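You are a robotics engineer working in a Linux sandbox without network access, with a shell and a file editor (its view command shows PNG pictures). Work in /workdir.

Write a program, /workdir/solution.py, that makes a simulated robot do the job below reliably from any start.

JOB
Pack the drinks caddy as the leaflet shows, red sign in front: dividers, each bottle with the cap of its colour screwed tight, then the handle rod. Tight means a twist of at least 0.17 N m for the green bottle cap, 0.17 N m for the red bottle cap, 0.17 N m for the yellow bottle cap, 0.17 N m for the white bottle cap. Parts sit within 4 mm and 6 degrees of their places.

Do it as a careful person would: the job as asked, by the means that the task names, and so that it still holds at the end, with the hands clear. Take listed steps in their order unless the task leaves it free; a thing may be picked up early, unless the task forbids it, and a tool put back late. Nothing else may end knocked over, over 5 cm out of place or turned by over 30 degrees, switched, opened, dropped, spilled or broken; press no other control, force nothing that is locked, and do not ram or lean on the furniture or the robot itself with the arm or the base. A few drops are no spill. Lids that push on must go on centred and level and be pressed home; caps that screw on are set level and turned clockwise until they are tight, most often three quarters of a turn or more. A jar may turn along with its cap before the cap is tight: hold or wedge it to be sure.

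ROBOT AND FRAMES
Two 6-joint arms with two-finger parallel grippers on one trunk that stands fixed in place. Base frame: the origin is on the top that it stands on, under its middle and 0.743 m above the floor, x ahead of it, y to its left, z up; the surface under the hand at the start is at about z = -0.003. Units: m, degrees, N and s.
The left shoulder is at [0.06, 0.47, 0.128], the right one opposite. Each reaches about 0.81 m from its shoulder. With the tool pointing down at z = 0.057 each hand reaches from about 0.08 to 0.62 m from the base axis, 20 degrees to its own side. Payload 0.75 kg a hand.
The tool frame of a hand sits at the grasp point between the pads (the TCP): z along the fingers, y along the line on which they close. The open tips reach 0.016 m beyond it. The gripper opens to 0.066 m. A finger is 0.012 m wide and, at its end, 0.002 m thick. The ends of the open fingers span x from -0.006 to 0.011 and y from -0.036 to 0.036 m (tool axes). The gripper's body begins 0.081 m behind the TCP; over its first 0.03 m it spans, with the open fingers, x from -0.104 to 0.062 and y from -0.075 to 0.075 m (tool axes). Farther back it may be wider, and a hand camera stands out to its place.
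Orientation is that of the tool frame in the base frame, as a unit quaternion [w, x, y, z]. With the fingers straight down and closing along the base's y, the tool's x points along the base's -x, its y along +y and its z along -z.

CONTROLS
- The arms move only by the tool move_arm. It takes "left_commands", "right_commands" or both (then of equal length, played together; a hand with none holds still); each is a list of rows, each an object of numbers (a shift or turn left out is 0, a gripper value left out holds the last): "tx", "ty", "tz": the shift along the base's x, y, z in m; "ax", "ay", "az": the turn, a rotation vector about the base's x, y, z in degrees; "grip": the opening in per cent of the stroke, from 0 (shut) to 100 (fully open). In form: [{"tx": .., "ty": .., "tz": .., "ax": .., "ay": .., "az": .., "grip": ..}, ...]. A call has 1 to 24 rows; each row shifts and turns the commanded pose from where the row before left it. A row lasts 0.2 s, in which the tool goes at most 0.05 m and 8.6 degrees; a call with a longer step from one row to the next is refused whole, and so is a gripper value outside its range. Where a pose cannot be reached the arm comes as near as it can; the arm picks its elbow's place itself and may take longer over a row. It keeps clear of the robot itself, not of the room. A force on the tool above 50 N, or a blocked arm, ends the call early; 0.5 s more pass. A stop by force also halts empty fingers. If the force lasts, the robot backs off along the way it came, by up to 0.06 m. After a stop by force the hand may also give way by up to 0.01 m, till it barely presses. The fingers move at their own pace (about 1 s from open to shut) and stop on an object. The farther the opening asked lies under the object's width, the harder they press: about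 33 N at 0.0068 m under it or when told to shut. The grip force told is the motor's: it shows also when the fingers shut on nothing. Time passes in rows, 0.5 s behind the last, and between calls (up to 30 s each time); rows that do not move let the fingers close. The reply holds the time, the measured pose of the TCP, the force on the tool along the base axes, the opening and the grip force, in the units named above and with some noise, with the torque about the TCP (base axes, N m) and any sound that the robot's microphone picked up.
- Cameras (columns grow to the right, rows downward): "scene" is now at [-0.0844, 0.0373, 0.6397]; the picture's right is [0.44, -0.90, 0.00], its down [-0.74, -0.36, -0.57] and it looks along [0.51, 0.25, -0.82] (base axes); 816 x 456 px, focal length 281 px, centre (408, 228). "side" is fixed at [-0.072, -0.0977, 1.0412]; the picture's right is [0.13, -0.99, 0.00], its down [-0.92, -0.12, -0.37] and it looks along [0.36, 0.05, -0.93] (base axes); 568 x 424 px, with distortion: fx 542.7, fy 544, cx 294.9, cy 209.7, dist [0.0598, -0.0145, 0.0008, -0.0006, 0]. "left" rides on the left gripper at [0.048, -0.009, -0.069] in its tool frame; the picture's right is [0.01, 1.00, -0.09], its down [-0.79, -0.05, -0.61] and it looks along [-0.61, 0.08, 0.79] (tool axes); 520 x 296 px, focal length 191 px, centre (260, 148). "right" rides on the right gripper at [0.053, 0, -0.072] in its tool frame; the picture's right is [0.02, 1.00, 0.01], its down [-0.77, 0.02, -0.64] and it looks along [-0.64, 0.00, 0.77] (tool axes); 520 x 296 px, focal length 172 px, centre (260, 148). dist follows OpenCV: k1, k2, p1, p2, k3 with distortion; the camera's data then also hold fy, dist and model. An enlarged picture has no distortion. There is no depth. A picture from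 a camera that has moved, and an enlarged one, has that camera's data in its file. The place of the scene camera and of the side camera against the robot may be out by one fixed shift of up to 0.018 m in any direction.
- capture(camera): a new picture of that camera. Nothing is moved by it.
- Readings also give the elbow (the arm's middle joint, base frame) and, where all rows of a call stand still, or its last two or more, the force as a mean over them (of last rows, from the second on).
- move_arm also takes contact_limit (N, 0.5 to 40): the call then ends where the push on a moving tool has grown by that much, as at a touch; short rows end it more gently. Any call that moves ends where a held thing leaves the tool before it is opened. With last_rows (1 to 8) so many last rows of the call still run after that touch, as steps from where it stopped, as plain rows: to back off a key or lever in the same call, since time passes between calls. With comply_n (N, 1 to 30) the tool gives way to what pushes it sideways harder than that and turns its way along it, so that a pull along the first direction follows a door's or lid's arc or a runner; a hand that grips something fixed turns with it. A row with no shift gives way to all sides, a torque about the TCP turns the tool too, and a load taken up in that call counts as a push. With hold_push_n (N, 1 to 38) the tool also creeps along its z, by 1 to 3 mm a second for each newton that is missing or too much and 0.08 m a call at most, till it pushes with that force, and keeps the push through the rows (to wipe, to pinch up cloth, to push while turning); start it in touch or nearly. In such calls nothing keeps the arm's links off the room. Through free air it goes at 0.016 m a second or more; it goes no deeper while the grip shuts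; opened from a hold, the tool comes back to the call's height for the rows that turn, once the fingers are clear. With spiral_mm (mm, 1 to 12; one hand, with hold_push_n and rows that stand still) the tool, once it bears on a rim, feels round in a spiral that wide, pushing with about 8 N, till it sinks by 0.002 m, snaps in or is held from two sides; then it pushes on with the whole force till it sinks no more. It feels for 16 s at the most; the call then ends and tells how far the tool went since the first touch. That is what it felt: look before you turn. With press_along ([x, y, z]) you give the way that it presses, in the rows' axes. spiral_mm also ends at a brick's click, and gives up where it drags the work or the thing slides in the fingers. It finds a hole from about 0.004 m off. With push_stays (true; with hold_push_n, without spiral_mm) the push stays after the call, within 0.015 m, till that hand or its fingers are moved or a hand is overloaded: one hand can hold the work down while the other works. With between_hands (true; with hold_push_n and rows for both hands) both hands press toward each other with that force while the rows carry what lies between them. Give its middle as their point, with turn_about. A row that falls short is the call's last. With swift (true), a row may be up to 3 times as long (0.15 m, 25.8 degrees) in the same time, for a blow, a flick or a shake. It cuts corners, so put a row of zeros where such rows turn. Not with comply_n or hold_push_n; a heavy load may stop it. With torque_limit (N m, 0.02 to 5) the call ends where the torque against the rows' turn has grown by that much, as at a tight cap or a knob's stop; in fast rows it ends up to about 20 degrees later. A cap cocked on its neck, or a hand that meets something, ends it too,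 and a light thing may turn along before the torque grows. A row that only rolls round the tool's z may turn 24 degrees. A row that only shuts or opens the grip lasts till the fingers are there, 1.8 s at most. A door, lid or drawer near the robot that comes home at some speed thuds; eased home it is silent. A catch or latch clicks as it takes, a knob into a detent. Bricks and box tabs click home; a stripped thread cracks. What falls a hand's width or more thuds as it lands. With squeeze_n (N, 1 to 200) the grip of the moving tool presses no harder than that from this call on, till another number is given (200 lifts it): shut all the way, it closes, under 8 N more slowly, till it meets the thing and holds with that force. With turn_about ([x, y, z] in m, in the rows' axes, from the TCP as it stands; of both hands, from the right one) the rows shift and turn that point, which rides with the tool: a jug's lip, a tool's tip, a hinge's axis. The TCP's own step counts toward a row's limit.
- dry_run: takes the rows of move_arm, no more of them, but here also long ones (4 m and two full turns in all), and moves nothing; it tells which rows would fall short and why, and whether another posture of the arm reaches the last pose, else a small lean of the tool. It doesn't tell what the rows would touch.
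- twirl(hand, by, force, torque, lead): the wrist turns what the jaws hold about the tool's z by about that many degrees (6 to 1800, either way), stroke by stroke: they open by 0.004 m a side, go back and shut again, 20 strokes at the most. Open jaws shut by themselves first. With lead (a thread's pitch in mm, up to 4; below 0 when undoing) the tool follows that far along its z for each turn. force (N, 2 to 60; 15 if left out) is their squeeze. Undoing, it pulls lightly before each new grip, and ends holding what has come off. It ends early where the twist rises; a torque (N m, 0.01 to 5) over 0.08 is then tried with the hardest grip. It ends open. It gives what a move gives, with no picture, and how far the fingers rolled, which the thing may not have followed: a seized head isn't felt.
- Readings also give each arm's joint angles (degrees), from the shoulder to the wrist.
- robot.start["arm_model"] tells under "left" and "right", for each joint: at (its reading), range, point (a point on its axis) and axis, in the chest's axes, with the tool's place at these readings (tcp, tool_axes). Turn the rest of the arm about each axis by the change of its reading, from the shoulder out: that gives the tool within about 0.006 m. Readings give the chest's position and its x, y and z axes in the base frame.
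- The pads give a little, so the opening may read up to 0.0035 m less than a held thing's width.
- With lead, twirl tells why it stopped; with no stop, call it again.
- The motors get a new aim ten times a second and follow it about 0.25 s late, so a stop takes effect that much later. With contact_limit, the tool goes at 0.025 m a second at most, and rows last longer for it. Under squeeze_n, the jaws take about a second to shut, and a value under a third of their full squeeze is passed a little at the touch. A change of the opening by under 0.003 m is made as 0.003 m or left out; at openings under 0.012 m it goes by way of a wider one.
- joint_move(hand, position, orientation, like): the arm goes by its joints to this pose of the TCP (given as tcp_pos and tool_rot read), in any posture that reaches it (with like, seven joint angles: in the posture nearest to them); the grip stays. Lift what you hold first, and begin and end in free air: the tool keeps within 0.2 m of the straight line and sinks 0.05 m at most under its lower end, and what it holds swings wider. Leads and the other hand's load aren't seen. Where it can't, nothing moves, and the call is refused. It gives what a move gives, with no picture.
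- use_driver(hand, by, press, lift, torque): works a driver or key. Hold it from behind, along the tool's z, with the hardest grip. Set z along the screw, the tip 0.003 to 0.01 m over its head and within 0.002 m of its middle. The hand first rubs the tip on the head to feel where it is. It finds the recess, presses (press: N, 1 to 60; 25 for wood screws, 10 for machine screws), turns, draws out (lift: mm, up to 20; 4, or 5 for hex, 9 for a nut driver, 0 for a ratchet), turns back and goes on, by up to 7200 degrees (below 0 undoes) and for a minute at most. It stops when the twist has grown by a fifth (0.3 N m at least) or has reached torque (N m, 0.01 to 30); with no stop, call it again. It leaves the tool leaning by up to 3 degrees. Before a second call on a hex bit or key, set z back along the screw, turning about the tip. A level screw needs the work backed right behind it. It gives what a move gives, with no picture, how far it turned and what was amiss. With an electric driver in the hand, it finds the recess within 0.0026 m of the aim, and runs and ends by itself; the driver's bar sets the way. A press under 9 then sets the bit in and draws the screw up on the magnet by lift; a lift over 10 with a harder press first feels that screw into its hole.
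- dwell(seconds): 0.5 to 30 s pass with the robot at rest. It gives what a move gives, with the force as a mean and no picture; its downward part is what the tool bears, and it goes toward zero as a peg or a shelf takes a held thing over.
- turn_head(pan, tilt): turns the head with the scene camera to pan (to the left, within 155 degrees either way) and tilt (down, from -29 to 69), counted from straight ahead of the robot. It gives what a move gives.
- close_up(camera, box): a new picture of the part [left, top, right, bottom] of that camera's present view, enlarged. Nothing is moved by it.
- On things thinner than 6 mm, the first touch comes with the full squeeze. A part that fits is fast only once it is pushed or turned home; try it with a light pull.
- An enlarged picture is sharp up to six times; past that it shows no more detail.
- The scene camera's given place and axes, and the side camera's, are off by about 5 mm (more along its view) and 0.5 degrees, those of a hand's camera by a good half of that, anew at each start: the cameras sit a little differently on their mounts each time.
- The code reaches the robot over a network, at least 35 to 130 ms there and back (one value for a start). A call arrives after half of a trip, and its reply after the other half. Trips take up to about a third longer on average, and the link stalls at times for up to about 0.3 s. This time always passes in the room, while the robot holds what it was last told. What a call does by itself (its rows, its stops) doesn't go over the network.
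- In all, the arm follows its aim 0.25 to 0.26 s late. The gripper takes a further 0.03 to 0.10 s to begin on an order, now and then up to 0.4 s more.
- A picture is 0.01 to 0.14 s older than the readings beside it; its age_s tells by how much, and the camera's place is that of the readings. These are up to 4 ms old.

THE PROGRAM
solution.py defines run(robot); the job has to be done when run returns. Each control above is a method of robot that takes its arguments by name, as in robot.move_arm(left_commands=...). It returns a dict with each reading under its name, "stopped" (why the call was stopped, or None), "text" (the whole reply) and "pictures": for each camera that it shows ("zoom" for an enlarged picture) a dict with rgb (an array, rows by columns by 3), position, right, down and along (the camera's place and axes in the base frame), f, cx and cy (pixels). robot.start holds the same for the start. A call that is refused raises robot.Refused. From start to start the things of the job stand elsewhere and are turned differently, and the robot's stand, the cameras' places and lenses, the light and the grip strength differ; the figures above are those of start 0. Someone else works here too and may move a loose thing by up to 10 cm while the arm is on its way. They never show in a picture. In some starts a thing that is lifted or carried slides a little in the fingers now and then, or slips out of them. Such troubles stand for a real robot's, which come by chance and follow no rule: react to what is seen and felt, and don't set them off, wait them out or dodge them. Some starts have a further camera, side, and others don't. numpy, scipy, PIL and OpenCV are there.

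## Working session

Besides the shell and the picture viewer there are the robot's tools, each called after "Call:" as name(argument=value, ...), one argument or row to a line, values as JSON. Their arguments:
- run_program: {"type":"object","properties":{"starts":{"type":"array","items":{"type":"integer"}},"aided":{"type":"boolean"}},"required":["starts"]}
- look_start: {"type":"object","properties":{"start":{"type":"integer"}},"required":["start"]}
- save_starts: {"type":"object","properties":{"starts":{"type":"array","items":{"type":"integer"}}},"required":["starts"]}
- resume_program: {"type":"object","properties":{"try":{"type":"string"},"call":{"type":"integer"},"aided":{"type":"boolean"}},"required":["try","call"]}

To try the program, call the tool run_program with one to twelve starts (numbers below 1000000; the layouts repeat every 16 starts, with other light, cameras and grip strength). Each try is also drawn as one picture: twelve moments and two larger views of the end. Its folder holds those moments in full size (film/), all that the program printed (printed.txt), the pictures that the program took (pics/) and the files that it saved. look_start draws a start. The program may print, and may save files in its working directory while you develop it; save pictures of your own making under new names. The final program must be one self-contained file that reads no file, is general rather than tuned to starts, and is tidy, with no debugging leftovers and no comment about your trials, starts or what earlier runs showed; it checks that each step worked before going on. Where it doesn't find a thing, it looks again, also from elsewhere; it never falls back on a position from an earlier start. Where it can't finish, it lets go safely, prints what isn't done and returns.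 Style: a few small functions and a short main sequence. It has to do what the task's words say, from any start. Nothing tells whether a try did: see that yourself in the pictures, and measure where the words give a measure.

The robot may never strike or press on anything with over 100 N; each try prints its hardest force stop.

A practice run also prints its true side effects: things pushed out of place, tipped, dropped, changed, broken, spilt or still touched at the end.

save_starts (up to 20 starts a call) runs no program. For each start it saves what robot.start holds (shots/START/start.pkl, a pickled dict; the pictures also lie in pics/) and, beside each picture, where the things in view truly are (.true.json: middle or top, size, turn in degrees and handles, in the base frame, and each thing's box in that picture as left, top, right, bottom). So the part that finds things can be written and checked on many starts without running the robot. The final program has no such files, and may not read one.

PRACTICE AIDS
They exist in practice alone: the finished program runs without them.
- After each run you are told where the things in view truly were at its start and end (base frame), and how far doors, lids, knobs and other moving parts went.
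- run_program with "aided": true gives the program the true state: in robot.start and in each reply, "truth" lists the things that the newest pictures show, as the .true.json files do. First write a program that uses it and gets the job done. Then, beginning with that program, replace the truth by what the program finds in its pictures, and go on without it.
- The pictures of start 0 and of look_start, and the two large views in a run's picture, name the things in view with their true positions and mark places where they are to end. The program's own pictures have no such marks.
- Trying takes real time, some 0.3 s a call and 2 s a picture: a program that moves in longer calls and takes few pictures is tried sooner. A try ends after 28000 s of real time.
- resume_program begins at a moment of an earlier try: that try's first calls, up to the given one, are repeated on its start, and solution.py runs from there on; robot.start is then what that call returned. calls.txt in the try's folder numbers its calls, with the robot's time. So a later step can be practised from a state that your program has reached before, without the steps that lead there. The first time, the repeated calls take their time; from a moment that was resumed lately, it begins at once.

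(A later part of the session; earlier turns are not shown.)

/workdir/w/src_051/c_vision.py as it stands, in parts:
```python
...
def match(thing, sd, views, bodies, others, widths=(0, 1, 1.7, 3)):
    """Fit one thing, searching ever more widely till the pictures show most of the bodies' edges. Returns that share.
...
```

```bash
cd /workdir; cat src/b_shapes.py; cat dev/hook.py dev/e10.py dev/lib.py dev/build.sh dev/cp.sh dev/s.sh
```

```text
# ---------------------------------------------------------------- shapes (mm, at scale 1)

ROOMY = 45


class Shape:
    """Convex solids and sample points on their edges. Marks add edges but hide nothing.

    It goes into its place along its way, tip first. Aliases are motions after which it looks much the same.
    """

    def __init__(self, solids, marks=(), spacing=2.0, crease=0.8, way=(0, 0, -1), tip=(0, 0, 0), aliases=()):
        self.way, self.tip, self.aliases = np.array(way), tip, aliases
        hulls = [ConvexHull(points) for points in [*solids, *marks]]
        self.planes = [np.unique(h.equations.round(5), axis=0) for h in hulls[:len(solids)]]
        self.corners = np.vstack(solids)
        self.middle, self.radius = (self.corners.min(0) + self.corners.max(0)) / 2, norm(np.ptp(self.corners, axis=0)) / 2
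        self.skin = np.vstack([self.surface(h) for h in hulls[:len(solids)]])
        rows = np.vstack([self.edge_rows(h, k, spacing) for k, h in enumerate(hulls)])
        points, n1, n2, owner = rows[:, :3], rows[:, 6:9], rows[:, 9:12], rows[:, 13]
        mark, sharp = owner >= len(solids), (n1 * n2).sum(1) < crease
        a, b, c = (self.inside(points + 0.1 * (i * n1 + j * n2), owner) & ~mark
                   for i, j in ((1, -1), (-1, 1), (1, 1)))
        concave = sharp & c & (a != b)
        n1[concave & a] *= -1
        n2[concave & b] *= -1
        keep = np.where(mark, sharp, ~(a | b | c) | concave)
        self.points, self.tangents, self.n1, self.n2 = np.split(rows[keep, :12], 4, axis=1)
        self.lengths, self.sharp = rows[keep, 12], sharp[keep]

    @staticmethod
    def edge_rows(hull, owner, spacing):
        rows, normals = [], hull.equations[:, :3]
        for i, neighbours in enumerate(hull.neighbors):
            for j in neighbours[(neighbours > i) & (normals[neighbours] @ normals[i] < 0.9999)]:
                a, b = hull.points[np.intersect1d(hull.simplices[i], hull.simplices[j])]
                n = int(np.ceil(norm(b - a) / spacing))
                rest = np.r_[unit(b - a), normals[i], normals[j], norm(b - a) / n, owner]
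                rows += [np.r_[a + (k + 0.5) / n * (b - a), rest] for k in range(n)]
        return np.array(rows)

    @staticmethod
    def surface(hull, spacing=6):
        weights = grid(*[np.linspace(0, 1, int(norm(np.ptp(hull.points, axis=0)) / spacing) + 2)] * 2)
        weights = weights[weights.sum(1) < 1.001]
        points = (np.c_[weights, 1 - weights.sum(1)] @ hull.points[hull.simplices]).reshape(-1, 3)
        return np.vstack([hull.points, points[np.unique(points // spacing, axis=0, return_index=True)[1]]])

    def distance(self, points):
        """How near the nearest of the points comes; below 0 if one is inside."""
        near = points[((points > self.corners.min(0) - ROOMY) & (points < self.corners.max(0) + ROOMY)).all(1)]
        return min((p[:, :3] @ near.T + p[:, 3:]).max(0).min(initial=ROOMY) for p in self.planes)

    def inside(self, points, owner=-1):
        return np.any([((points @ p[:, :3].T + p[:, 3]).max(1) < 0) & (owner != k)
                       for k, p in enumerate(self.planes)], axis=0)

    def outline(self, eye):
        """The samples on silhouettes, and on creases that face the eye."""
        rays = eye - self.points
        front1, front2 = (rays * self.n1).sum(1) > 0, (rays * self.n2).sum(1) > 0
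        return np.flatnonzero((front1 != front2) | (front1 & self.sharp))

    def hides(self, eye, points, margin=-0.15):
        rays = points - eye
        end, hidden = 1 - 0.5 / norm(rays, axis=1), np.zeros(len(points), bool)
        for p in self.planes:
            slope = rays @ p[:, :3].T + 1e-12
            t = -(p[:, :3] @ eye + p[:, 3] - margin) / slope
            enter, leave = np.where(slope < 0, t, 0).max(1), np.where(slope > 0, t, 1).min(1)
            hidden |= np.maximum(enter, 0) < np.minimum(leave, end)
        return hidden


def circle(radius, n=32):
    a = np.arange(n) * 2 * np.pi / n
    return radius * np.c_[np.cos(a), np.sin(a)]


def prism(outline, axis, *levels):
    return np.vstack([np.insert(np.array(outline, float), axis, v, axis=1) for v in levels])


def rounded(a, b, c):
    corner = np.array([(a, b - c), (a - 0.3 * c, b - 0.3 * c), (a - c, b)])
    return np.vstack([corner * signs for signs in grid((-1, 1), (-1, 1))])


FLOOR, RIB_TOP, WALL_TOP, POST_X, HOLE_Z, CADDY_TOP = 8.0, 53.4, 55.2, 65.0, 179.0, 195.7
DIVIDER_TOP, NECK_TOP, ROD_END = 66.0, 124.0, 83.5


def caddy_shape():
    """x runs from post to post; the red sign is on the -y wall."""
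    solids, marks = [grid((-60.4, 60.4), (-50.7, 50.7), (0, FLOOR))], []
    for e in (-1, 1):
        end = (e * 60.4, e * 69.5)
        solids += [grid((-69.5, 69.5), (e * 50.7, e * 57), (0, WALL_TOP)),
                   grid(end, (-57, 57), (0, WALL_TOP)),
                   grid(end, (-15.5, 15.5), (WALL_TOP, 166.5)),
                   prism(circle(CADDY_TOP - HOLE_Z) + (0, HOLE_Z), 0, *end)]
        marks.append(prism(circle(7.6, 24) + (0, HOLE_Z), 0, *end))
        for rib in ((-5.2, -3.2), (3.2, 5.2)):
            solids += [grid((e * 57.7, e * 60.4), rib, (FLOOR, RIB_TOP)),
                       grid(rib, (e * 48, e * 50.7), (FLOOR, RIB_TOP))]
    return Shape(solids, marks)


def divider_shape(half, slot_on_top):
    top = DIVIDER_TOP
    side = [(half - 2, 0), (half, 4), (half, top - 18), (half - 18, top)]
    side += [(5, top), (3, top - 4), (3, 0)] if slot_on_top else [(3, top), (3, 4), (5, 0)]
    bridge = grid((-3, 3), (-2.5, 2.5), (0, 30) if slot_on_top else (30, top))
    return Shape([prism(np.array(side) * (e, 1), 1, -2.5, 2.5) for e in (-1, 1)] + [bridge])


def bottle_shape():
    body = np.vstack([prism(rounded(21, 16, 6.5), 2, 0), prism(rounded(25, 20, 6.5), 2, 3, 91.5),
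                      prism(circle(15, 16), 2, 107)])
    collar, neck = prism(circle(16.6), 2, 107, 108.7), prism(circle(13), 2, 108.7, NECK_TOP)
    label = grid((-18, 18), (-20.1, 20.1), (51, 79.3))
    return Shape([body, collar, neck], [label], crease=0.3, aliases=[pose(R=rot(0, 0, yaw)) for yaw in range(20, 180, 20)])


def fingertip_shape(opening):
    """The last 26 mm of both fingers, in the tool frame."""
    g = opening / 2
    tips = Shape([np.vstack([grid((-1.3, 8.3), (e * g, e * (g + 1.8)), (16,)),
                             grid((-9.3, 14.2), (e * (g + 1.9), e * (g + 11.5)), (-10,))])
                  for e in (-1, 1)], spacing=1, crease=-1)
    tips.n2[tips.points[:, 2] < -9] = tips.n1[tips.points[:, 2] < -9]
    return tips


@lru_cache(None)
def hand_shape(opening):
    """Fingers, rail, wrist and camera bracket, in the tool frame."""
    g = opening / 2
    sections = ((16, -1.3, 8.3, 0, 2), (-38, -19, 25, 3.5, 24), (-60, -28, 34, 5, 26), (-81, -18, 24, 5, 26))
    fingers = [np.vstack([grid((x0, x1), (e * (g + y0), e * (g + y1)), (z,)) for z, x0, x1, y0, y1 in sections])
               for e in (-1, 1)]
    boxes = (((-33, 24), (-75, 75), (-110, -81)), ((-38, 24), (-30, 30), (-230, -110)),
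             ((-108, -38), (-22, 22), (-158, -111)), ((24, 62), (-10, 10), (-110, -85)))
    return Shape(fingers + [grid(*b) for b in boxes], spacing=200)


CADDY, BOTTLE = caddy_shape(), bottle_shape()
LONG, SHORT = divider_shape(60, True), divider_shape(50, False)
CAP = Shape([prism(circle(17.4), 2, 0, 17.3)])
ROD = Shape([np.vstack([prism(circle(7, 24), 0, 4 - ROD_END, ROD_END - 4),
                        prism(circle(5.2, 24), 0, -ROD_END, ROD_END)])],
            way=(1, 0, 0), tip=(ROD_END, 0, 0), aliases=[pose((x * MM, 0, 0)) for x in range(-27, 28, 3) if x])


class Body(Placed):
    """A shape in the room."""

    def __init__(self, name, shape, seat=np.eye(4), scale=1.0, carrier=None):
        super().__init__(seat, carrier)
        self.name, self.shape, self.scale, self.known = name, shape, scale, False
        self.aliases, self.height, self.disproved = shape.aliases, None, []

    def stand(self, height):
        """Take it to rest upright on its carrier, at that height."""
        self.height, self.seat = height, pose((*self.seat[:2, 3], height), rot(0, 0, heading(self.seat)))

    def fallen(self):
        return self.shape is not ROD and self.T[2, 2] < 0.9

    def frame(self):
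        return pose(self.world(self.shape.middle)) if self.fallen() and not self.carrier else super().frame()

    def world(self, points):
        return apply(self.T, np.asarray(points) * self.scale * MM)

    def local(self, points):
        return apply(inv(self.T), points) / (self.scale * MM)

    def at(self, point, R=np.eye(3)):
        """The seat, on this body, of a frame at one of its points."""
        return pose(np.asarray(point) * self.scale * MM, R)

    def bounds(self, margin=0.0):
        corners = self.shape.corners
        return self.world(grid(*zip(corners.min(0) - margin, corners.max(0) + margin)))

    def distance(self, other):
        """How near another body comes, in mm, up to what counts as roomy."""
        if norm(self.local(other.world(other.shape.middle)) - self.shape.middle) > 1.1 * (self.shape.radius + other.shape.radius) + ROOMY:
            return ROOMY
        return min(self.shape.distance(self.local(other.world(other.shape.points[::3]))),
                   other.shape.distance(other.local(self.world(self.shape.corners))))




# ---- development only
import pickle, time, os
np.set_printoptions(precision=2, suppress=True, linewidth=170)
_n = [0]
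def show(tag, view, bodies, others=()):
    k = 1.5 if view.size[0] < 600 else 1.0
    im = cv2.resize(view.rgb[:, :, ::-1].copy(), None, fx=k, fy=k, interpolation=cv2.INTER_CUBIC)
    for n, b in enumerate(bodies):
        for p in view.project(b.world(b.shape.points[view.edges(b, [*bodies, *others])])):
            cv2.circle(im, tuple(np.int32(((p + 0.5) * k - 0.5) * 16)), 11, [(255, 0, 0), (0, 255, 0), (255, 0, 255), (255, 255, 0)][n % 4], -1, cv2.LINE_AA, 4)
    _n[0] += 1
    cv2.putText(im, f'{_n[0]} {tag}', (5, 18), 0, 0.6, (0, 255, 255), 2)
    cv2.imwrite(f'v{_n[0]:03d}_{tag}.jpg', im, [cv2.IMWRITE_JPEG_QUALITY, 88])
def G(A, B):
    s, t = gap(A, B); return f'{s*1000} {t}'
def TR(rig): return {t['name']: t for t in rig.state.get('truth', [])}
NAMES = {'caddy': ('drinks caddy', CADDY), 'long divider': ('long pale divider', LONG), 'short divider': ('short dark divider', SHORT), 'rod': ('handle rod', ROD),
         **{f'{c} cap': (f'{c} bottle cap', CAP) for c in ('green', 'red', 'yellow', 'white')},
         **{f'{c} bottle': (f'{n} bottle', BOTTLE) for c, n in (('green', 'cane juice'), ('red', 'rose drink'), ('yellow', 'turmeric drink'), ('white', 'coconut milk'))}}
def true_bodies(truth, s=None):
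    T = {t['name']: t for t in truth}; out = {}
    s = s or T['drinks caddy']['size'][2] / 0.1953
    for n, (tn, sh) in NAMES.items():
        if tn in T:
            t = T[tn]; z = t['centre'][2] if n == 'rod' else t['foot_top_z'][0]
            out[n] = Body(n, sh, pose((*t['centre'][:2], z), rot(0, 0, t['yaw'])), s)
    return out
def rel(rig, b):
    """estimated and true pose of b in the caddy frame (mm, yaw)"""
    T = TR(rig); c = rig.caddy
    e = np.r_[apply(inv(c.T), b.world(b.shape.middle)) * 1000, wrap(heading(b.T) - heading(c.T), 180)]
    t, tc = T.get(NAMES[b.name][0]), T.get('drinks caddy')
    if not t or not tc: return f'est {e}'
    C = pose((*tc['centre'][:2], tc['foot_top_z'][0]), rot(0, 0, tc['yaw']))
    return f"est {e} true {np.r_[apply(inv(C), t['centre']) * 1000, wrap(t['yaw'] - tc['yaw'], 180)]} tilt {t['tilt']}"
def trace_calls():
    g = globals()
    logf = open('log.txt', 'w'); import builtins
    g['say'] = builtins.print
    g['print'] = lambda *a, **k: builtins.print(*a, file=logf, flush=True)
    _locate = g['locate']
    def locate(rig, view, wanted, least):
        t0 = time.time(); T0 = wanted[0].T; was = wanted[0].known; r = _locate(rig, view, wanted, least)
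        print('RELOCATE' if was else 'locate', [(p.name, p.known) for p in wanted], r, G(T0, wanted[0].T) if was else '', f'{time.time() - t0:.0f}s'); return r
    _resolve = g['resolve']
    def resolve(views, body, others):
        T0 = body.T; _resolve(views, body, others)
        if norm(gap(T0, body.T)[0]) > 0.003 or norm(gap(T0, body.T)[1]) > 5: print('ALIAS', body.name, G(T0, body.T))
    g['resolve'] = resolve
    _travel = g['travel']
    def travel(*a):
        t0 = time.process_time(); _travel(*a)
        if time.process_time() - t0 > 8: print(f'SLOW travel {time.process_time() - t0:.0f}')
    g['travel'] = travel
    _settle = Arm.settle
    def settle(self, goal, within):
        n = self.rig.n; m = np.round(np.r_[self.miss(goal)], 1); _settle(self, goal, within)
        if self.rig.n > n: print(f'settle {self.rig.n - n}', np.round(self.miss(goal)[0], 1), *(['from', m] if within > 1 else []))
    Arm.settle = settle
    g['locate'] = locate
    _find = g['find_missing']
    def find_missing(rig, view, least):
        _find(rig, view, least); show('find', view, rig.known())
    g['find_missing'] = find_missing
    _view = Rig.view
    def view(self, points, arm=None):
        v = _view(self, points, arm); self.recent = (getattr(self, 'recent', []) + [v])[-2:]; return v
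    Rig.view = view
    _call = Rig.call
    def call(self, control, **k):
        self.n = getattr(self, 'n', 0) + 1
        try: r = _call(self, control, **k)
        except Trouble as t: print(f'   #{self.n} STOP'); raise
        if control == 'close_up': self.shots = getattr(self, 'shots', [])[-3:] + [{**r['pictures']['zoom'], 'rgb': cv2.imencode('.png', np.asarray(r['pictures']['zoom']['rgb'], np.uint8))[1]}]
        if r.get('stopped'): print(f'   #{self.n} STOP', r['stopped'])
        for l in r.get('text', '').splitlines():
            if 'sound' in l or 'heard' in l: print(f'   #{self.n} SOUND', l[:100])
        was = self.__dict__.setdefault('was', {}); now = {t['name']: t for t in r.get('truth') or []}
        for name, (tn, _) in NAMES.items():
            if tn in now:
                v = np.r_[np.array(now[tn]['centre']) * 1000, now[tn]['yaw'] * ('cap' not in name), now[tn]['tilt']]
                held = any(self.parts[name].rides(a) for a in self.arms); d = v - was.get(name, v); d[3] = wrap(d[3])
                moved = norm(d[:3]) > 3.5 or abs(d[3]) > (15 if 'bottle' in name else 2.5) or abs(d[4]) > 2.5
                if moved and not held and (not self.parts[name].carrier or abs(d[4]) > 5): print(f'   #{self.n} MOVED {name}', ' '.join(f'{x:.0f}' for x in d))
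                if name == 'caddy': self.just = 'caddy' * bool(moved)
                if moved or held or name not in was or (self.parts[name].carrier and self.__dict__.get('just')): was[name] = v
        return r
    Rig.call = call
    _look = g['look']
    def look(rig, arm, target, *a, **k):
        T0 = arm.T; t0 = time.time(); rig.recent = []; rig.shots = []; before = snapshot(rig)
        s = _look(rig, arm, target, *a, **k)
        if RECORD: pickle.dump(dict(before=before, after=snapshot(rig), shots=rig.shots, args=(arm.name, target.name, a, k), truth=rig.state.get('truth'), share=s['all']), open(f'k{_n[0] + len(rig.recent):03d}.pkl', 'wb'))
        for v in rig.recent: show(target.name.replace(' ', '_'), v, rig.known())
        print(f'#{rig.n} v{_n[0]} look {arm.name} {target.name} {s[target]:.2f}' + (f' ALL{s["all"]:.2f}' if s['all'] < 0.58 else ''), f'load {s[arm.load]:.2f} {rel(rig, arm.load)}' if arm.load else '', 'corr', G(T0, arm.T), f'{time.time() - t0:.0f}s')
        return s
    g['look'] = look
    _fc = g['find_caddy']
    def find_caddy(rig):
        T0 = rig.caddy.T
        try: _fc(rig)
        finally:
            show('head', rig.recent[-1], rig.known()); t = TR(rig).get('drinks caddy')
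            print(f'#{rig.n} v{_n[0]} caddy', rig.caddy.T[:3, 3] * 1000, f'{heading(rig.caddy.T):.1f}', 'moved', G(T0, rig.caddy.T), t and (t['centre'], t['yaw']))
    g['find_caddy'] = find_caddy
    _choose = g['choose']
    def choose(rig, arms, part, *a):
        t0 = time.time(); r = _choose(rig, arms, part, *a)
        if r[1]: print(f'choose {part.name} {r[0]:.2f} {r[1].name} at', apply(r[2], PINCH) * 1000, 'z', r[2][:3, 2], 'x', (r[3].T @ r[2])[:3, 0], f'{time.time() - t0:.1f}s')
        return r
    g['choose'] = choose
    _move = Arm.move
    def move(self, goal, *a, **k):
        far = norm(gap(self.T, goal)[0]) > 0.008
        _move(self, goal, *a, **k)
        if far and VERBOSE: print(f'   #{self.rig.n} move {self.name}', goal[:3, 3] * 1000, 'left', G(self.T, goal), 'F', self.rig.state[self.name + '_ft_force'])
    Arm.move = move
    _roll = Arm.roll
    def roll(self, a):
        m = _roll(self, a)
        if m > 0.12 or m < -0.12: print(f'   roll {a} {m:.2f}')
        return m
    Arm.roll = roll
    _clasp = g['clasp']
    def clasp(arm, part, width):
        try: _clasp(arm, part, width)
        finally:
            if not part.carrier or part.shape is not CAP or abs(arm.opening / part.scale - 34) > 1.5: print(f'grip {arm.opening / part.scale:.1f}')
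    g['clasp'] = clasp
    _feed = Arm.feed
    def feed(self, goal, *a, **k):
        self.steps = []
        r = _feed(self, goal, *a, **k)
        print(f'   #{self.rig.n} feed', r, ' | '.join(self.steps), 'turn', self.miss(goal)[1]); self.steps = None
        return r
    Arm.feed = feed
    _shift = Arm.shift
    def shift(self, *a, **k):
        _shift(self, *a, **k)
        if getattr(self, 'steps', None) is not None:
            import inspect
            g = inspect.currentframe().f_back.f_locals['goal']; m = self.miss(g)[0]; w = inspect.currentframe().f_back.f_locals['way']
            self.steps.append(f'{m[0]:.1f},{m[1]:.1f},{m[2]:.1f} F{-self.reading("ft_force") @ w:.1f}')
    Arm.shift = shift
VERBOSE = False; RECORD = True

import zlib, base64, traceback
def snapshot(rig):
    st = {k: v for k, v in rig.state.items() if k not in ('pictures', 'truth', 'text')}
    st['pictures'] = {k: {**p, 'rgb': np.zeros_like(p['rgb'])} for k, p in rig.state['pictures'].items()}
    d = dict(state=st, back=rig.back, n=rig.n, more=(rig.table, rig.clarity, getattr(rig, 'behind', 0), {k: (p.height, p.aliases) for k, p in rig.parts.items()}), head=rig.head.T, arms=[(a.error, a.camera.seat, a.seen, a.load and a.load.name) for a in rig.arms],
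             parts={k: (p.seat, p.scale, p.known, p.carrier and p.carrier.name) for k, p in rig.parts.items()})
    return base64.b64encode(zlib.compress(pickle.dumps(d))).decode()
def checkpoint(rig, tag):
    open(f'cp_{tag}.txt', 'w').write(snapshot(rig))
    print('CHECKPOINT', tag, rig.n, 'time', rig.state['time_s'])
def restore(robot, text):
    d = pickle.loads(zlib.decompress(base64.b64decode(text)))
    class Rb: start = d['state']
    rig = Rig(Rb); rig.robot = robot; rig.head.T = d['head']; rig.n = d['n']; rig.back = d.get('back', 0.5)
    who = {**rig.parts, 'left': rig.left, 'right': rig.right, None: None}
    for a, (e, c, s, l) in zip(rig.arms, d['arms']):
        a.error, a.camera.seat, a.seen, a.load = e, c, s, who[l]; a.update()
    for k, (seat, scale, known, carrier) in d['parts'].items():
        p = rig.parts[k]; p.seat, p.scale, p.known, p.carrier = seat, scale, known, who[carrier]
    if 'more' in d:
        rig.table, rig.clarity, rig.behind, m = d['more']
        for k, p in rig.parts.items(): p.height, p.aliases = m[k]
    else:
        rig.table = rig.caddy.T[2, 3] * (not rig.caddy.carrier)
        for p in rig.parts.values():
            if p.carrier in rig.parts.values() and p.shape is not ROD: p.aliases, p.height = (), p.seat[2, 3] if p.shape is CAP else FLOOR * p.scale * MM
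    return rig
def guarded(f):
    def run(robot):
        try: f(robot)
        except Exception:
            print(traceback.format_exc()); say(traceback.format_exc()[-300:])
    return run
trace_calls()
_attempt = attempt
def attempt(rig, step, part, *a):
    t0 = time.time(); _attempt(rig, step, part, *a)
    print('DONE', rel(rig, part), f'{time.time() - t0:.0f}s'); checkpoint(rig, f'{STEPS.index((step, part.name)) + 1}')
_clear = clear_hands
def clear_hands(rig):
    _clear(rig); show('end', rig.view(rig.caddy.bounds(40)), [])
_run = run
@guarded
def run(robot):
    if 'CP' not in globals(): return _run(robot)
    rig = restore(robot, CP)
    rig.state.update({k: v for k, v in robot.start.items() if k != 'pictures'})
    for a in rig.arms: a.update()
    try:
        for step, name in STEPS[FROM:globals().get('TO')]: attempt(rig, step, rig.parts[name])
    except Trouble as t: print('Stopped', t)
    clear_hands(rig)
import glob,pickle,sys,os
src=''.join(open(f).read() for f in sorted(glob.glob('/workdir/src/*.py')))+open('/workdir/dev/hook.py').read()
exec(compile(src,'solution','exec'))
def overlay(view,bodies,others=(),k=1.0,tag=''):
    im = cv2.resize(view.rgb[:, :, ::-1].copy(), None, fx=k, fy=k, interpolation=cv2.INTER_CUBIC)
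    for n, b in enumerate(bodies):
        for p in view.project(b.world(b.shape.points[view.edges(b, [*bodies, *others])])):
            cv2.circle(im, tuple(np.int32(((p + 0.5) * k - 0.5) * 16)), 10, [(255, 0, 0), (0, 255, 0), (255, 0, 255), (255, 255, 0)][n % 4], -1, cv2.LINE_AA, 4)
    cv2.putText(im, tag, (5, 18), 0, 0.6, (0, 255, 255), 2)
    return im
sys.path.insert(0,'/workdir/dev')
from mont import mont
import json
def fake(n, canonical=True):
    class Rb: start=pickle.load(open(f'/workdir/shots/{n}/start.pkl','rb'))
    rig=Rig(Rb); truth={}
    for f in glob.glob(f'/workdir/shots/{n}/pics/*.true.json'):
        d=json.load(open(f)); d=d if isinstance(d,list) else d['things']
        truth.update({t['name']:t for t in d})
    for k,b in true_bodies(truth.values()).items():
        p=rig.parts[k]; p.T,p.scale,p.known=b.T,b.scale,True
    if canonical: rig.caddy.T=raised(CADDY_SPOT,rig.caddy.T[2,3])
    for a in rig.arms: a.seat=pose((0.2,0.36*a.side,0.27),rot(0,0,-75*a.side)@DOWN)
    return rig
def replay(f, which='before'):
    d=pickle.load(open(f,'rb')); shots=[{**s,'rgb':cv2.imdecode(s['rgb'],1)} for s in d['shots']]
    class Rb:
        def close_up(self,**k): return {'stopped':None,'pictures':{'zoom':shots[-1 if k['camera']==d['args'][0] else 0]}}
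    rig=restore(Rb(), d[which]); rig.state['truth']=d['truth'] or []
    arm=getattr(rig,d['args'][0]); other=[a for a in rig.arms if a is not arm][0]
    views=[View(s,a.camera,[x.hand() for x in rig.arms]) for s,a in zip(shots[::-1],(arm,other))]
    return rig,arm,rig.parts[d['args'][1]],views,d
#!/bin/bash
# build.sh [experiment [checkpoint file]]
cd /workdir
if [ -z "$1" ]; then cat src/*.py > solution.py; else cat src/*.py dev/hook.py dev/$1.py > solution.py; fi
if [ -n "$2" ]; then echo "CP = '$(cat $2)'" >> solution.py; echo "FROM = ${3:-$(basename $2 .txt | cut -c4-)}" >> solution.py; fi
python3 -m py_compile solution.py
#!/bin/bash
# cp.sh RUN kNNN FROM TO
cd /workdir; python3 -c "
import pickle;open('w/cp_99.txt','w').write(pickle.load(open('runs/$1/$2.pkl','rb'))['after'])"
dev/build.sh e10 w/cp_99.txt $3; echo "TO = $4" >> solution.py
#!/bin/bash
# s.sh RUN : troubles and calls per step
for d in /workdir/runs/$1_start*; do echo -n "== ${d##*_}: "; grep -nE "^(Trouble|Stopped|Trace|CHECKPOINT|SLOW)|SOUND" $d/log.txt | cut -c1-75 | sed -E 's/CHECKPOINT ([0-9]+) ([0-9]+).*/[\1]\2/; s/Trouble: (the )?//' | tr '\n' ' '; echo; done
```

```bash
cd /workdir; ls runs | tail -14; grep -nE "choose|Trouble|CHECKPOINT|settle|look .* (cap|bottle)" runs/053_start85/log.txt | sed -n '/CHECKPOINT 11/,$p' | cut -c1-200 | head -90
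```

```text
051_start83
052_start76
053_start84
053_start85
053_start86
053_start87
053_start88
053_start89
053_start90
053_start91
053_start92
053_start93
053_start94
053_start95
273:CHECKPOINT 11 780 time 873.8
274:choose caddy 1.21 left at [-62.03   0.    84.54] z [ 0.98  0.   -0.17] x [-0.01  0.17 -0.98] 0.0s
276:choose caddy 1.21 left at [-62.03   0.    84.54] z [ 0.98  0.   -0.17] x [-0.01  0.17 -0.98] 0.0s
280:choose green bottle 0.38 right at [ -1.27   0.8  114.86] z [ 0.  0. -1.] x [-0.43 -0.9   0.  ] 0.0s
281:#802 v206 look right green bottle 0.52  corr [0.54 4.44 1.26] [ 2.15 -1.22  0.04] 2s
282:choose green bottle 0.33 right at [ -1.27   0.8  114.86] z [ 0.  0. -1.] x [-0.4  -0.91  0.01] 0.0s
283:#804 v207 look right green bottle 0.51  corr [ 0.44 -0.69  0.26] [0.03 0.17 0.57] 2s
285:Trouble: the fingers do not get round the green bottle.
287:choose caddy 1.21 left at [-62.03   0.    84.54] z [ 0.98  0.   -0.17] x [-0.01  0.17 -0.98] 0.0s
289:choose caddy 1.21 left at [-62.03   0.    84.54] z [ 0.98  0.   -0.17] x [-0.01  0.17 -0.98] 0.0s
293:choose green bottle 0.14 right at [ -1.27   0.8  114.86] z [ 0.  0. -1.] x [-0.43 -0.9   0.  ] 0.0s
294:#838 v211 look right green bottle 0.52  corr [-0.56  0.43  0.32] [-0.06 -0.28 -0.54] 3s
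295:choose green bottle 0.17 right at [ -1.27   0.8  114.86] z [ 0.  0. -1.] x [-0.4  -0.92  0.  ] 0.0s
296:#840 v212 look right green bottle 0.50  corr [-0.24 -0.75 -0.34] [0.12 0.1  0.58] 2s
298:Trouble: the fingers do not get round the green bottle.
300:choose caddy 1.21 left at [-62.03   0.    84.54] z [ 0.98  0.   -0.17] x [-0.01  0.17 -0.98] 0.0s
302:choose caddy 1.21 left at [-62.03   0.    84.54] z [ 0.98  0.   -0.17] x [-0.01  0.17 -0.98] 0.0s
306:choose green bottle 0.07 right at [  1.22  -0.87 114.86] z [ 0.  0. -1.] x [0.44 0.9  0.  ] 0.0s
307:#875 v216 look right green bottle 0.57  corr [-0.68 -0.12 -1.  ] [-0.06  0.44 -0.35] 1s
308:choose green bottle 0.00 right at [ -1.22   0.87 114.86] z [ 0.  0. -1.] x [-0.37 -0.93 -0.  ] 0.0s
309:#881 v217 look right green bottle 0.50  corr [0.48 0.37 0.82] [ 0.01 -0.42  0.62] 1s
311:Trouble: the fingers do not get round the green bottle.
313:choose caddy 1.21 left at [-62.03   0.    84.54] z [ 0.98  0.   -0.17] x [-0.    0.17 -0.98] 0.0s
315:choose caddy 1.21 left at [-62.03   0.    84.54] z [ 0.98  0.   -0.17] x [-0.    0.17 -0.98] 0.0s
319:choose green bottle 0.15 right at [  1.08  -1.04 114.86] z [ 0.  0. -1.] x [0.45 0.89 0.  ] 0.0s
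320:#917 v221 look right green bottle 0.59  corr [-0.01 -0.68 -0.7 ] [-0.21  0.36 -0.8 ] 2s
321:choose green bottle 0.23 right at [  1.08  -1.04 114.86] z [ 0.  0. -1.] x [0.45 0.89 0.  ] 0.0s
322:#919 v222 look right green bottle 0.68  corr [ 0.06 -0.08  1.06] [ 0.12 -0.01  0.4 ] 1s
324:settle 5 [ 5.7 -0.5  1.9] from [0.5 0.6 0.4 0.3 0.1 9. ]
325:settle 7 [10.1 -0.9  2.1] from [ 5.9 -0.   2.   0.7  1.3  7.6]
326:settle 16 [14.8 -3.2  2.2] from [11.8 -1.2  2.1  1.   2.1  6.3]
327:settle 16 [24.5 -7.6  3.5] from [23.6 -7.3  2.2  0.2  3.2  4.1]
331:settle 16 [29.3 -6.9  3.1] from [28.7 -5.5  3.3  1.   2.7  4. ]
371:settle 16 [30.9 -7.5  2.9] from [36.8 -1.4  2.6  1.8  2.1  6.3]
382:settle 16 [35.5 -7.2  0.8] from [33.1 -7.2  2.2 -0.2  2.7  3.9]
384:settle 16 [38.6 -7.  -0.8] from [38.5 -5.5 -0.7  0.5  2.   4.1]
386:settle 10 [60.4 -7.   1.8] from [56.6 -3.5  0.7  1.5  1.8  5.1]
388:Trouble: the fingers missed the green cap.
391:Trouble: the caddy cannot be found.
394:Trouble: the caddy cannot be found.
397:Trouble: the caddy cannot be found.
400:Trouble: the caddy cannot be found.
```

```bash
cd /workdir; cat > dev/t59.py <<'E'
import glob,re,collections
c=collections.Counter()
for d in sorted(glob.glob('runs/04[8-9]_start*')+glob.glob('runs/05[13]_start*')):
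    step=0
    for l in open(d+'/log.txt'):
        m=re.match(r'CHECKPOINT (\d+)',l)
        if m: step=int(m[1])
        m=re.match(r'choose (\w+) bottle ([-\d.]+) right .* x \[\s*([-\d.]+)\s+([-\d.]+)',l)
        if m and 11<=step<=18:
            c[('screw' if step<15 else 'straight',m[1],'+' if float(m[4])>0 else '-')]+=1
            if step<15 and (m[1],float(m[4])>0) in (('green',True),('red',False),('yellow',True)): print(d,l.strip()[:150])
for k in sorted(c): print(k,c[k])
E
python3 dev/t59.py
```

```text
runs/048_start60 choose red bottle 0.40 right at [ -1.3   -0.74 117.38] z [ 0.  0. -1.] x [ 0.51 -0.86  0.  ] 0.0s
runs/048_start60 choose red bottle 0.48 right at [ -1.3   -0.74 117.38] z [ 0.  0. -1.] x [ 0.5  -0.86  0.  ] 0.0s
runs/048_start63 choose red bottle 0.61 right at [ -1.26  -0.82 128.85] z [ 0.  0. -1.] x [ 0.51 -0.86 -0.01] 0.0s
runs/048_start63 choose red bottle 0.67 right at [ -1.26  -0.82 128.85] z [ 0.  0. -1.] x [ 0.51 -0.86 -0.  ] 0.0s
runs/048_start64 choose red bottle 0.47 right at [ -1.31  -0.73 126.06] z [ 0.  0. -1.] x [ 0.49 -0.87  0.  ] 0.0s
runs/048_start66 choose red bottle 0.44 right at [  1.28   0.79 125.18] z [ 0.  0. -1.] x [ 0.52 -0.85  0.  ] 0.0s
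runs/051_start74 choose red bottle 0.33 right at [  1.33   0.69 115.15] z [ 0.  0. -1.] x [ 0.5  -0.87 -0.01] 0.0s
runs/051_start74 choose red bottle 0.43 right at [  1.33   0.69 115.15] z [ 0.  0. -1.] x [ 0.51 -0.86 -0.  ] 0.0s
runs/051_start79 choose red bottle 0.67 right at [ -1.31  -0.72 128.39] z [ 0.  0. -1.] x [ 0.51 -0.86 -0.01] 0.0s
runs/051_start79 choose red bottle 0.75 right at [ -1.31  -0.72 128.39] z [ 0.  0. -1.] x [ 0.51 -0.86 -0.  ] 0.0s
runs/051_start83 choose red bottle 0.85 right at [  1.3    0.75 133.48] z [ 0.  0. -1.] x [ 0.51 -0.86 -0.  ] 0.0s
runs/051_start83 choose red bottle 0.89 right at [  1.3    0.75 133.48] z [ 0.  0. -1.] x [ 0.5  -0.87  0.  ] 0.0s
runs/053_start85 choose green bottle 0.07 right at [  1.22  -0.87 114.86] z [ 0.  0. -1.] x [0.44 0.9  0.  ] 0.0s
runs/053_start85 choose green bottle 0.15 right at [  1.08  -1.04 114.86] z [ 0.  0. -1.] x [0.45 0.89 0.  ] 0.0s
runs/053_start85 choose green bottle 0.23 right at [  1.08  -1.04 114.86] z [ 0.  0. -1.] x [0.45 0.89 0.  ] 0.0s
runs/053_start89 choose red bottle 0.60 right at [ -1.28  -0.79 124.6 ] z [ 0.  0. -1.] x [ 0.51 -0.86 -0.01] 0.0s
runs/053_start89 choose red bottle 0.67 right at [ -1.28  -0.79 124.6 ] z [ 0.  0. -1.] x [ 0.5  -0.87  0.  ] 0.0s
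runs/053_start92 choose red bottle 0.52 right at [ -1.3   -0.75 117.59] z [ 0.  0. -1.] x [ 0.52 -0.86 -0.  ] 0.0s
runs/053_start92 choose red bottle 0.60 right at [ -1.3   -0.75 117.59] z [ 0.  0. -1.] x [ 0.53 -0.85  0.  ] 0.0s
runs/053_start93 choose red bottle 0.51 right at [  1.31   0.72 118.98] z [ 0.  0. -1.] x [ 0.5  -0.87 -0.  ] 0.0s
runs/053_start93 choose red bottle 0.47 right at [  1.31   0.72 118.98] z [ 0.  0. -1.] x [ 0.49 -0.87  0.01] 0.0s
('screw', 'green', '+') 3
('screw', 'green', '-') 73
('screw', 'red', '+') 50
('screw', 'red', '-') 18
('screw', 'white', '-') 68
('screw', 'yellow', '-') 68
('straight', 'green', '+') 5
('straight', 'green', '-') 70
('straight', 'red', '+') 67
('straight', 'red', '-') 5
('straight', 'white', '-') 48
('straight', 'yellow', '+') 10
('straight', 'yellow', '-') 20
```

```bash
cd /workdir; ls runs/053_start93 | grep -v '^[kv][0-9]' ; ls runs/053_start93/pics | tail -4; cat runs/053_start93/pics/$(ls runs/053_start93/pics | grep json | tail -1); sed -n '/CHECKPOINT 19/,$p' runs/053_start93/log.txt | grep -v ' feed ' | cut -c1-220; ls runs/053_start93/v*_end.jpg
```

```text
calls.txt
cp_1.txt
cp_10.txt
cp_11.txt
cp_12.txt
cp_13.txt
cp_14.txt
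cp_15.txt
cp_16.txt
cp_17.txt
cp_18.txt
cp_19.txt
cp_2.txt
cp_20.txt
cp_3.txt
cp_4.txt
cp_5.txt
cp_6.txt
cp_7.txt
cp_8.txt
cp_9.txt
film
film.png
log.txt
pics
printed.txt
solution.py
833_zoom.json
833_zoom.png
836_zoom.json
836_zoom.png
{"position": [0.135, -0.0497, 0.2307], "right": [-0.7956, 0.6057, 0.0029], "down": [0.5099, 0.6671, 0.5432], "along": [0.3271, 0.4337, -0.8397], "f": 190.7, "cx": 260.0, "cy": 148.0, "age_s": 0.027}CHECKPOINT 19 1647 time 1764.6
choose rod 0.79 left at [-22.84   0.     0.95] z [ 0.34  0.   -0.94] x [ 0.    0.94 -0.35] 0.0s
#1655 v239 look left rod 0.87  corr [ 2.48 -2.66 -0.78] [-0.54 -0.55 -2.4 ] 1s
choose rod 0.86 left at [-22.84   0.     0.95] z [ 0.34  0.   -0.94] x [ 0.    0.94 -0.35] 0.0s
#1657 v240 look left rod 0.87  corr [ 0.46 -2.41  0.39] [-0.17  0.14 -0.18] 1s
grip 12.4
ALIAS rod [-0.37  8.98  0.19] [-0.  0.  0.]
#1668 v242 look left caddy 0.57 load 0.80 est [-195.56    6.67  172.48    2.9 ] corr [2.33 0.5  1.27] [ 1.   -1.08  2.31] 4s
#1679 v244 look left caddy 0.59 load 0.77 est [-158.26    1.9   171.72    0.44] corr [ 2.14 -0.99  0.68] [0.29 0.1  0.38] 3s
#1683 v246 look left caddy 0.60 load 0.77 est [-149.7    -0.22  170.33    0.  ] corr [ 0.29 -0.13  0.14] [0.04 0.03 0.07] 3s
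#1688 v248 look left caddy 0.60 load 0.78 est [-137.22    0.71  170.72   -0.15] corr [0.25 0.06 0.18] [ 0.04 -0.11 -0.09] 3s
#1690 v250 look left caddy 0.60 load 0.79 est [-137.14    0.67  170.76   -0.14] corr [-0.07 -0.12  0.1 ] [0.03 0.   0.01] 7s
ALIAS rod [ 0.12 20.83 -0.14] [-0.01  0.    0.  ]
#1696 v252 look left caddy 0.60 load 0.75 est [-143.47    0.34  170.75   -0.1 ] corr [ 0.87  0.16 -0.08] [-0.01  0.04  0.06] 3s
Trouble: the rod sticks in its ring.
#1704 v253 caddy [184.3  -38.56   0.24] -92.6 moved [ 0.31 -1.26  0.08] [-0.06 -0.1  -2.28] None
ALIAS rod [ -1.78 -23.86   0.33] [ 0.01 -0.   -0.01]
#1707 v255 look left caddy 0.58 load 0.80 est [-158.25    5.54  177.22   -2.1 ] corr [ 5.1  -1.77 -0.27] [-0.12 -0.07 -2.12] 6s
#1709 v257 look left caddy 0.58 load 0.80 est [-158.45    5.79  177.26   -2.17] corr [ 0.38  0.25 -0.17] [ 0.01  0.07 -0.03] 5s
#1714 v259 look left caddy 0.59 load 0.79 est [-150.72   -1.19  168.63   -0.16] corr [-0.    0.46  0.29] [ 0.12 -0.07 -0.13] 3s
#1720 v261 look left caddy 0.60 load 0.75 est [-135.      0.31  170.19   -0.06] corr [ 0.14 -0.62  0.48] [-0.05 -0.12 -0.05] 6s
#1722 v263 look left caddy 0.61 load 0.75 est [-134.45    0.28  170.12   -0.05] corr [-0.02 -0.07  0.07] [-0.01 -0.04  0.01] 6s
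ALIAS rod [ 1.   20.94 -0.42] [-0.    0.01  0.01]
#1727 v265 look left caddy 0.60 load 0.78 est [-144.1     0.21  171.33   -0.11] corr [ 0.13  0.61 -1.13] [-0.28  0.02 -0.07] 4s
Trouble: the rod sticks in its ring.
#1735 v266 caddy [184.63 -38.76  -0.04] -92.7 moved [-0.02  0.24  0.1 ] [ 0.03 -0.03 -0.06] None
ALIAS rod [ -0.82 -18.14   0.28] [-0.  0.  0.]
#1738 v268 look left caddy 0.58 load 0.79 est [-165.98    1.22  175.13    0.06] corr [ 0.09 -0.26 -0.23] [ 0.27  0.02 -0.04] 8s
#1743 v270 look left caddy 0.59 load 0.79 est [-158.07    0.51  170.79   -0.05] corr [-0.19 -0.01  0.64] [-0.08  0.03 -0.02] 3s
#1747 v272 look left caddy 0.59 load 0.81 est [-149.74    0.43  170.1     0.11] corr [ 0.03  0.04 -0.18] [ 0.07 -0.01 -0.01] 4s
#1753 v274 look left caddy 0.61 load 0.77 est [-136.3     0.41  171.04   -0.13] corr [-0.13 -0.02  0.37] [-0.1  -0.07  0.05] 4s
#1755 v276 look left caddy 0.61 load 0.77 est [-136.58    0.43  170.93   -0.09] corr [-0.04 -0.18  0.17] [0.02 0.01 0.02] 6s
#1760 v278 look left caddy 0.61 load 0.72 est [-123.94    0.59  170.57   -0.15] corr [-0.08  0.26 -0.17] [-0.03 -0.06 -0.12] 3s
#1762 v280 look left caddy 0.61 load 0.71 est [-123.7     0.54  170.69   -0.14] corr [ 0.04  0.09 -0.14] [-0.03 -0.01 -0.  ] 5s
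#1769 v282 look left caddy 0.60 load 0.70 est [-104.59    0.94  171.4    -0.25] corr [0.83 0.13 0.09] [-0.08  0.08 -0.03] 3s
#1771 v284 look left caddy 0.60 load 0.69 est [-104.43    0.88  171.38   -0.18] corr [ 0.04 -0.16 -0.03] [0.03 0.01 0.07] 8s
#1779 v286 look left caddy 0.61 load 0.70 est [-81.67   0.49 171.42  -0.1 ] corr [0.1  0.04 0.64] [-0.03 -0.1  -0.35] 4s
#1781 v288 look left caddy 0.61 load 0.71 est [-81.67   0.44 171.44  -0.06] corr [-0.09  0.04  0.04] [-0.05  0.01  0.02] 7s
#1788 v290 look left caddy 0.62 load 0.69 est [-60.32  -0.17 170.87  -0.22] corr [ 0.18 -0.2  -0.18] [0.02 0.06 0.02] 3s
choose rod 0.78 left at [31.41  0.    0.95] z [ 0.34  0.   -0.94] x [ 0.04  0.93 -0.35] 0.0s
#1798 v292 look left rod 0.73  corr [-0.52  1.78 -0.94] [-0.72  0.08  0.53] 4s
choose rod 0.78 left at [31.41  0.    0.95] z [ 0.34  0.   -0.94] x [ 0.04  0.93 -0.36] 0.0s
#1803 v294 look left rod 0.74  corr [-0.06 -0.55  0.33] [ 0.07  0.05 -0.04] 5s
grip 12.4
#1812 v296 look left caddy 0.59 load 0.72 est [-59.64   0.22 169.49   0.06] corr [-0.09 -0.52  0.49] [-0.06 -0.21 -0.15] 4s
#1817 v298 look left caddy 0.61 load 0.75 est [-48.89  -0.1  170.41   0.29] corr [-0.11 -0.57  0.22] [ 0.12  0.   -0.02] 5s
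#1823 v300 look left caddy 0.59 load 0.78 est [-30.95   0.17 173.75   0.16] corr [ 0.06 -0.34  0.69] [ 0.52 -0.06  0.23] 3s
#1826 v302 look left caddy 0.59 load 0.79 est [-25.86  -0.21 173.84  -0.12] corr [0.04 0.25 0.11] [0.16 0.1  0.02] 4s
#1832 v304 look left caddy 0.58 load 0.77 est [-10.66  -0.42 171.06   0.25] corr [0.11 0.06 0.42] [0.02 0.12 0.27] 5s
#1834 v306 look left caddy 0.58 load 0.78 est [-10.62  -0.33 171.09   0.24] corr [ 0.14 -0.01 -0.11] [-0.03  0.1   0.01] 7s
#1839 v308 look left caddy 0.59 load 0.71 est [  0.3   -0.49 171.3    0.62] corr [-0.13 -0.23  0.15] [-0.08 -0.06  0.56] 3s
#1844 v310 look left rod 0.71  corr [-0.5   0.59  0.26] [-0.39 -0.36 -0.04] 3s
DONE est [  0.12  -0.7  170.56   0.96] 351s
CHECKPOINT 20 1844 time 1974.3
runs/053_start93/v311_end.jpg
```

```bash
cd /workdir; grep -n scene runs/053_start93/calls.txt | head -5; grep -n scene runs/053_start93/calls.txt | tail -2; ls runs/053_start93/pics | sort -n | head -20; ls runs/053_start93/pics | sort -n | tail -4
```

```text
000_left.json
000_left.png
000_right.json
000_right.png
000_scene.json
000_scene.png
000_side.json
000_side.png
001_zoom.json
001_zoom.png
004_zoom.json
004_zoom.png
009_scene.json
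009_scene.png
010_zoom.json
010_zoom.png
011_zoom.json
011_zoom.png
013_zoom.json
013_zoom.png
1910_zoom.json
1910_zoom.png
1916_zoom.json
1916_zoom.png
```

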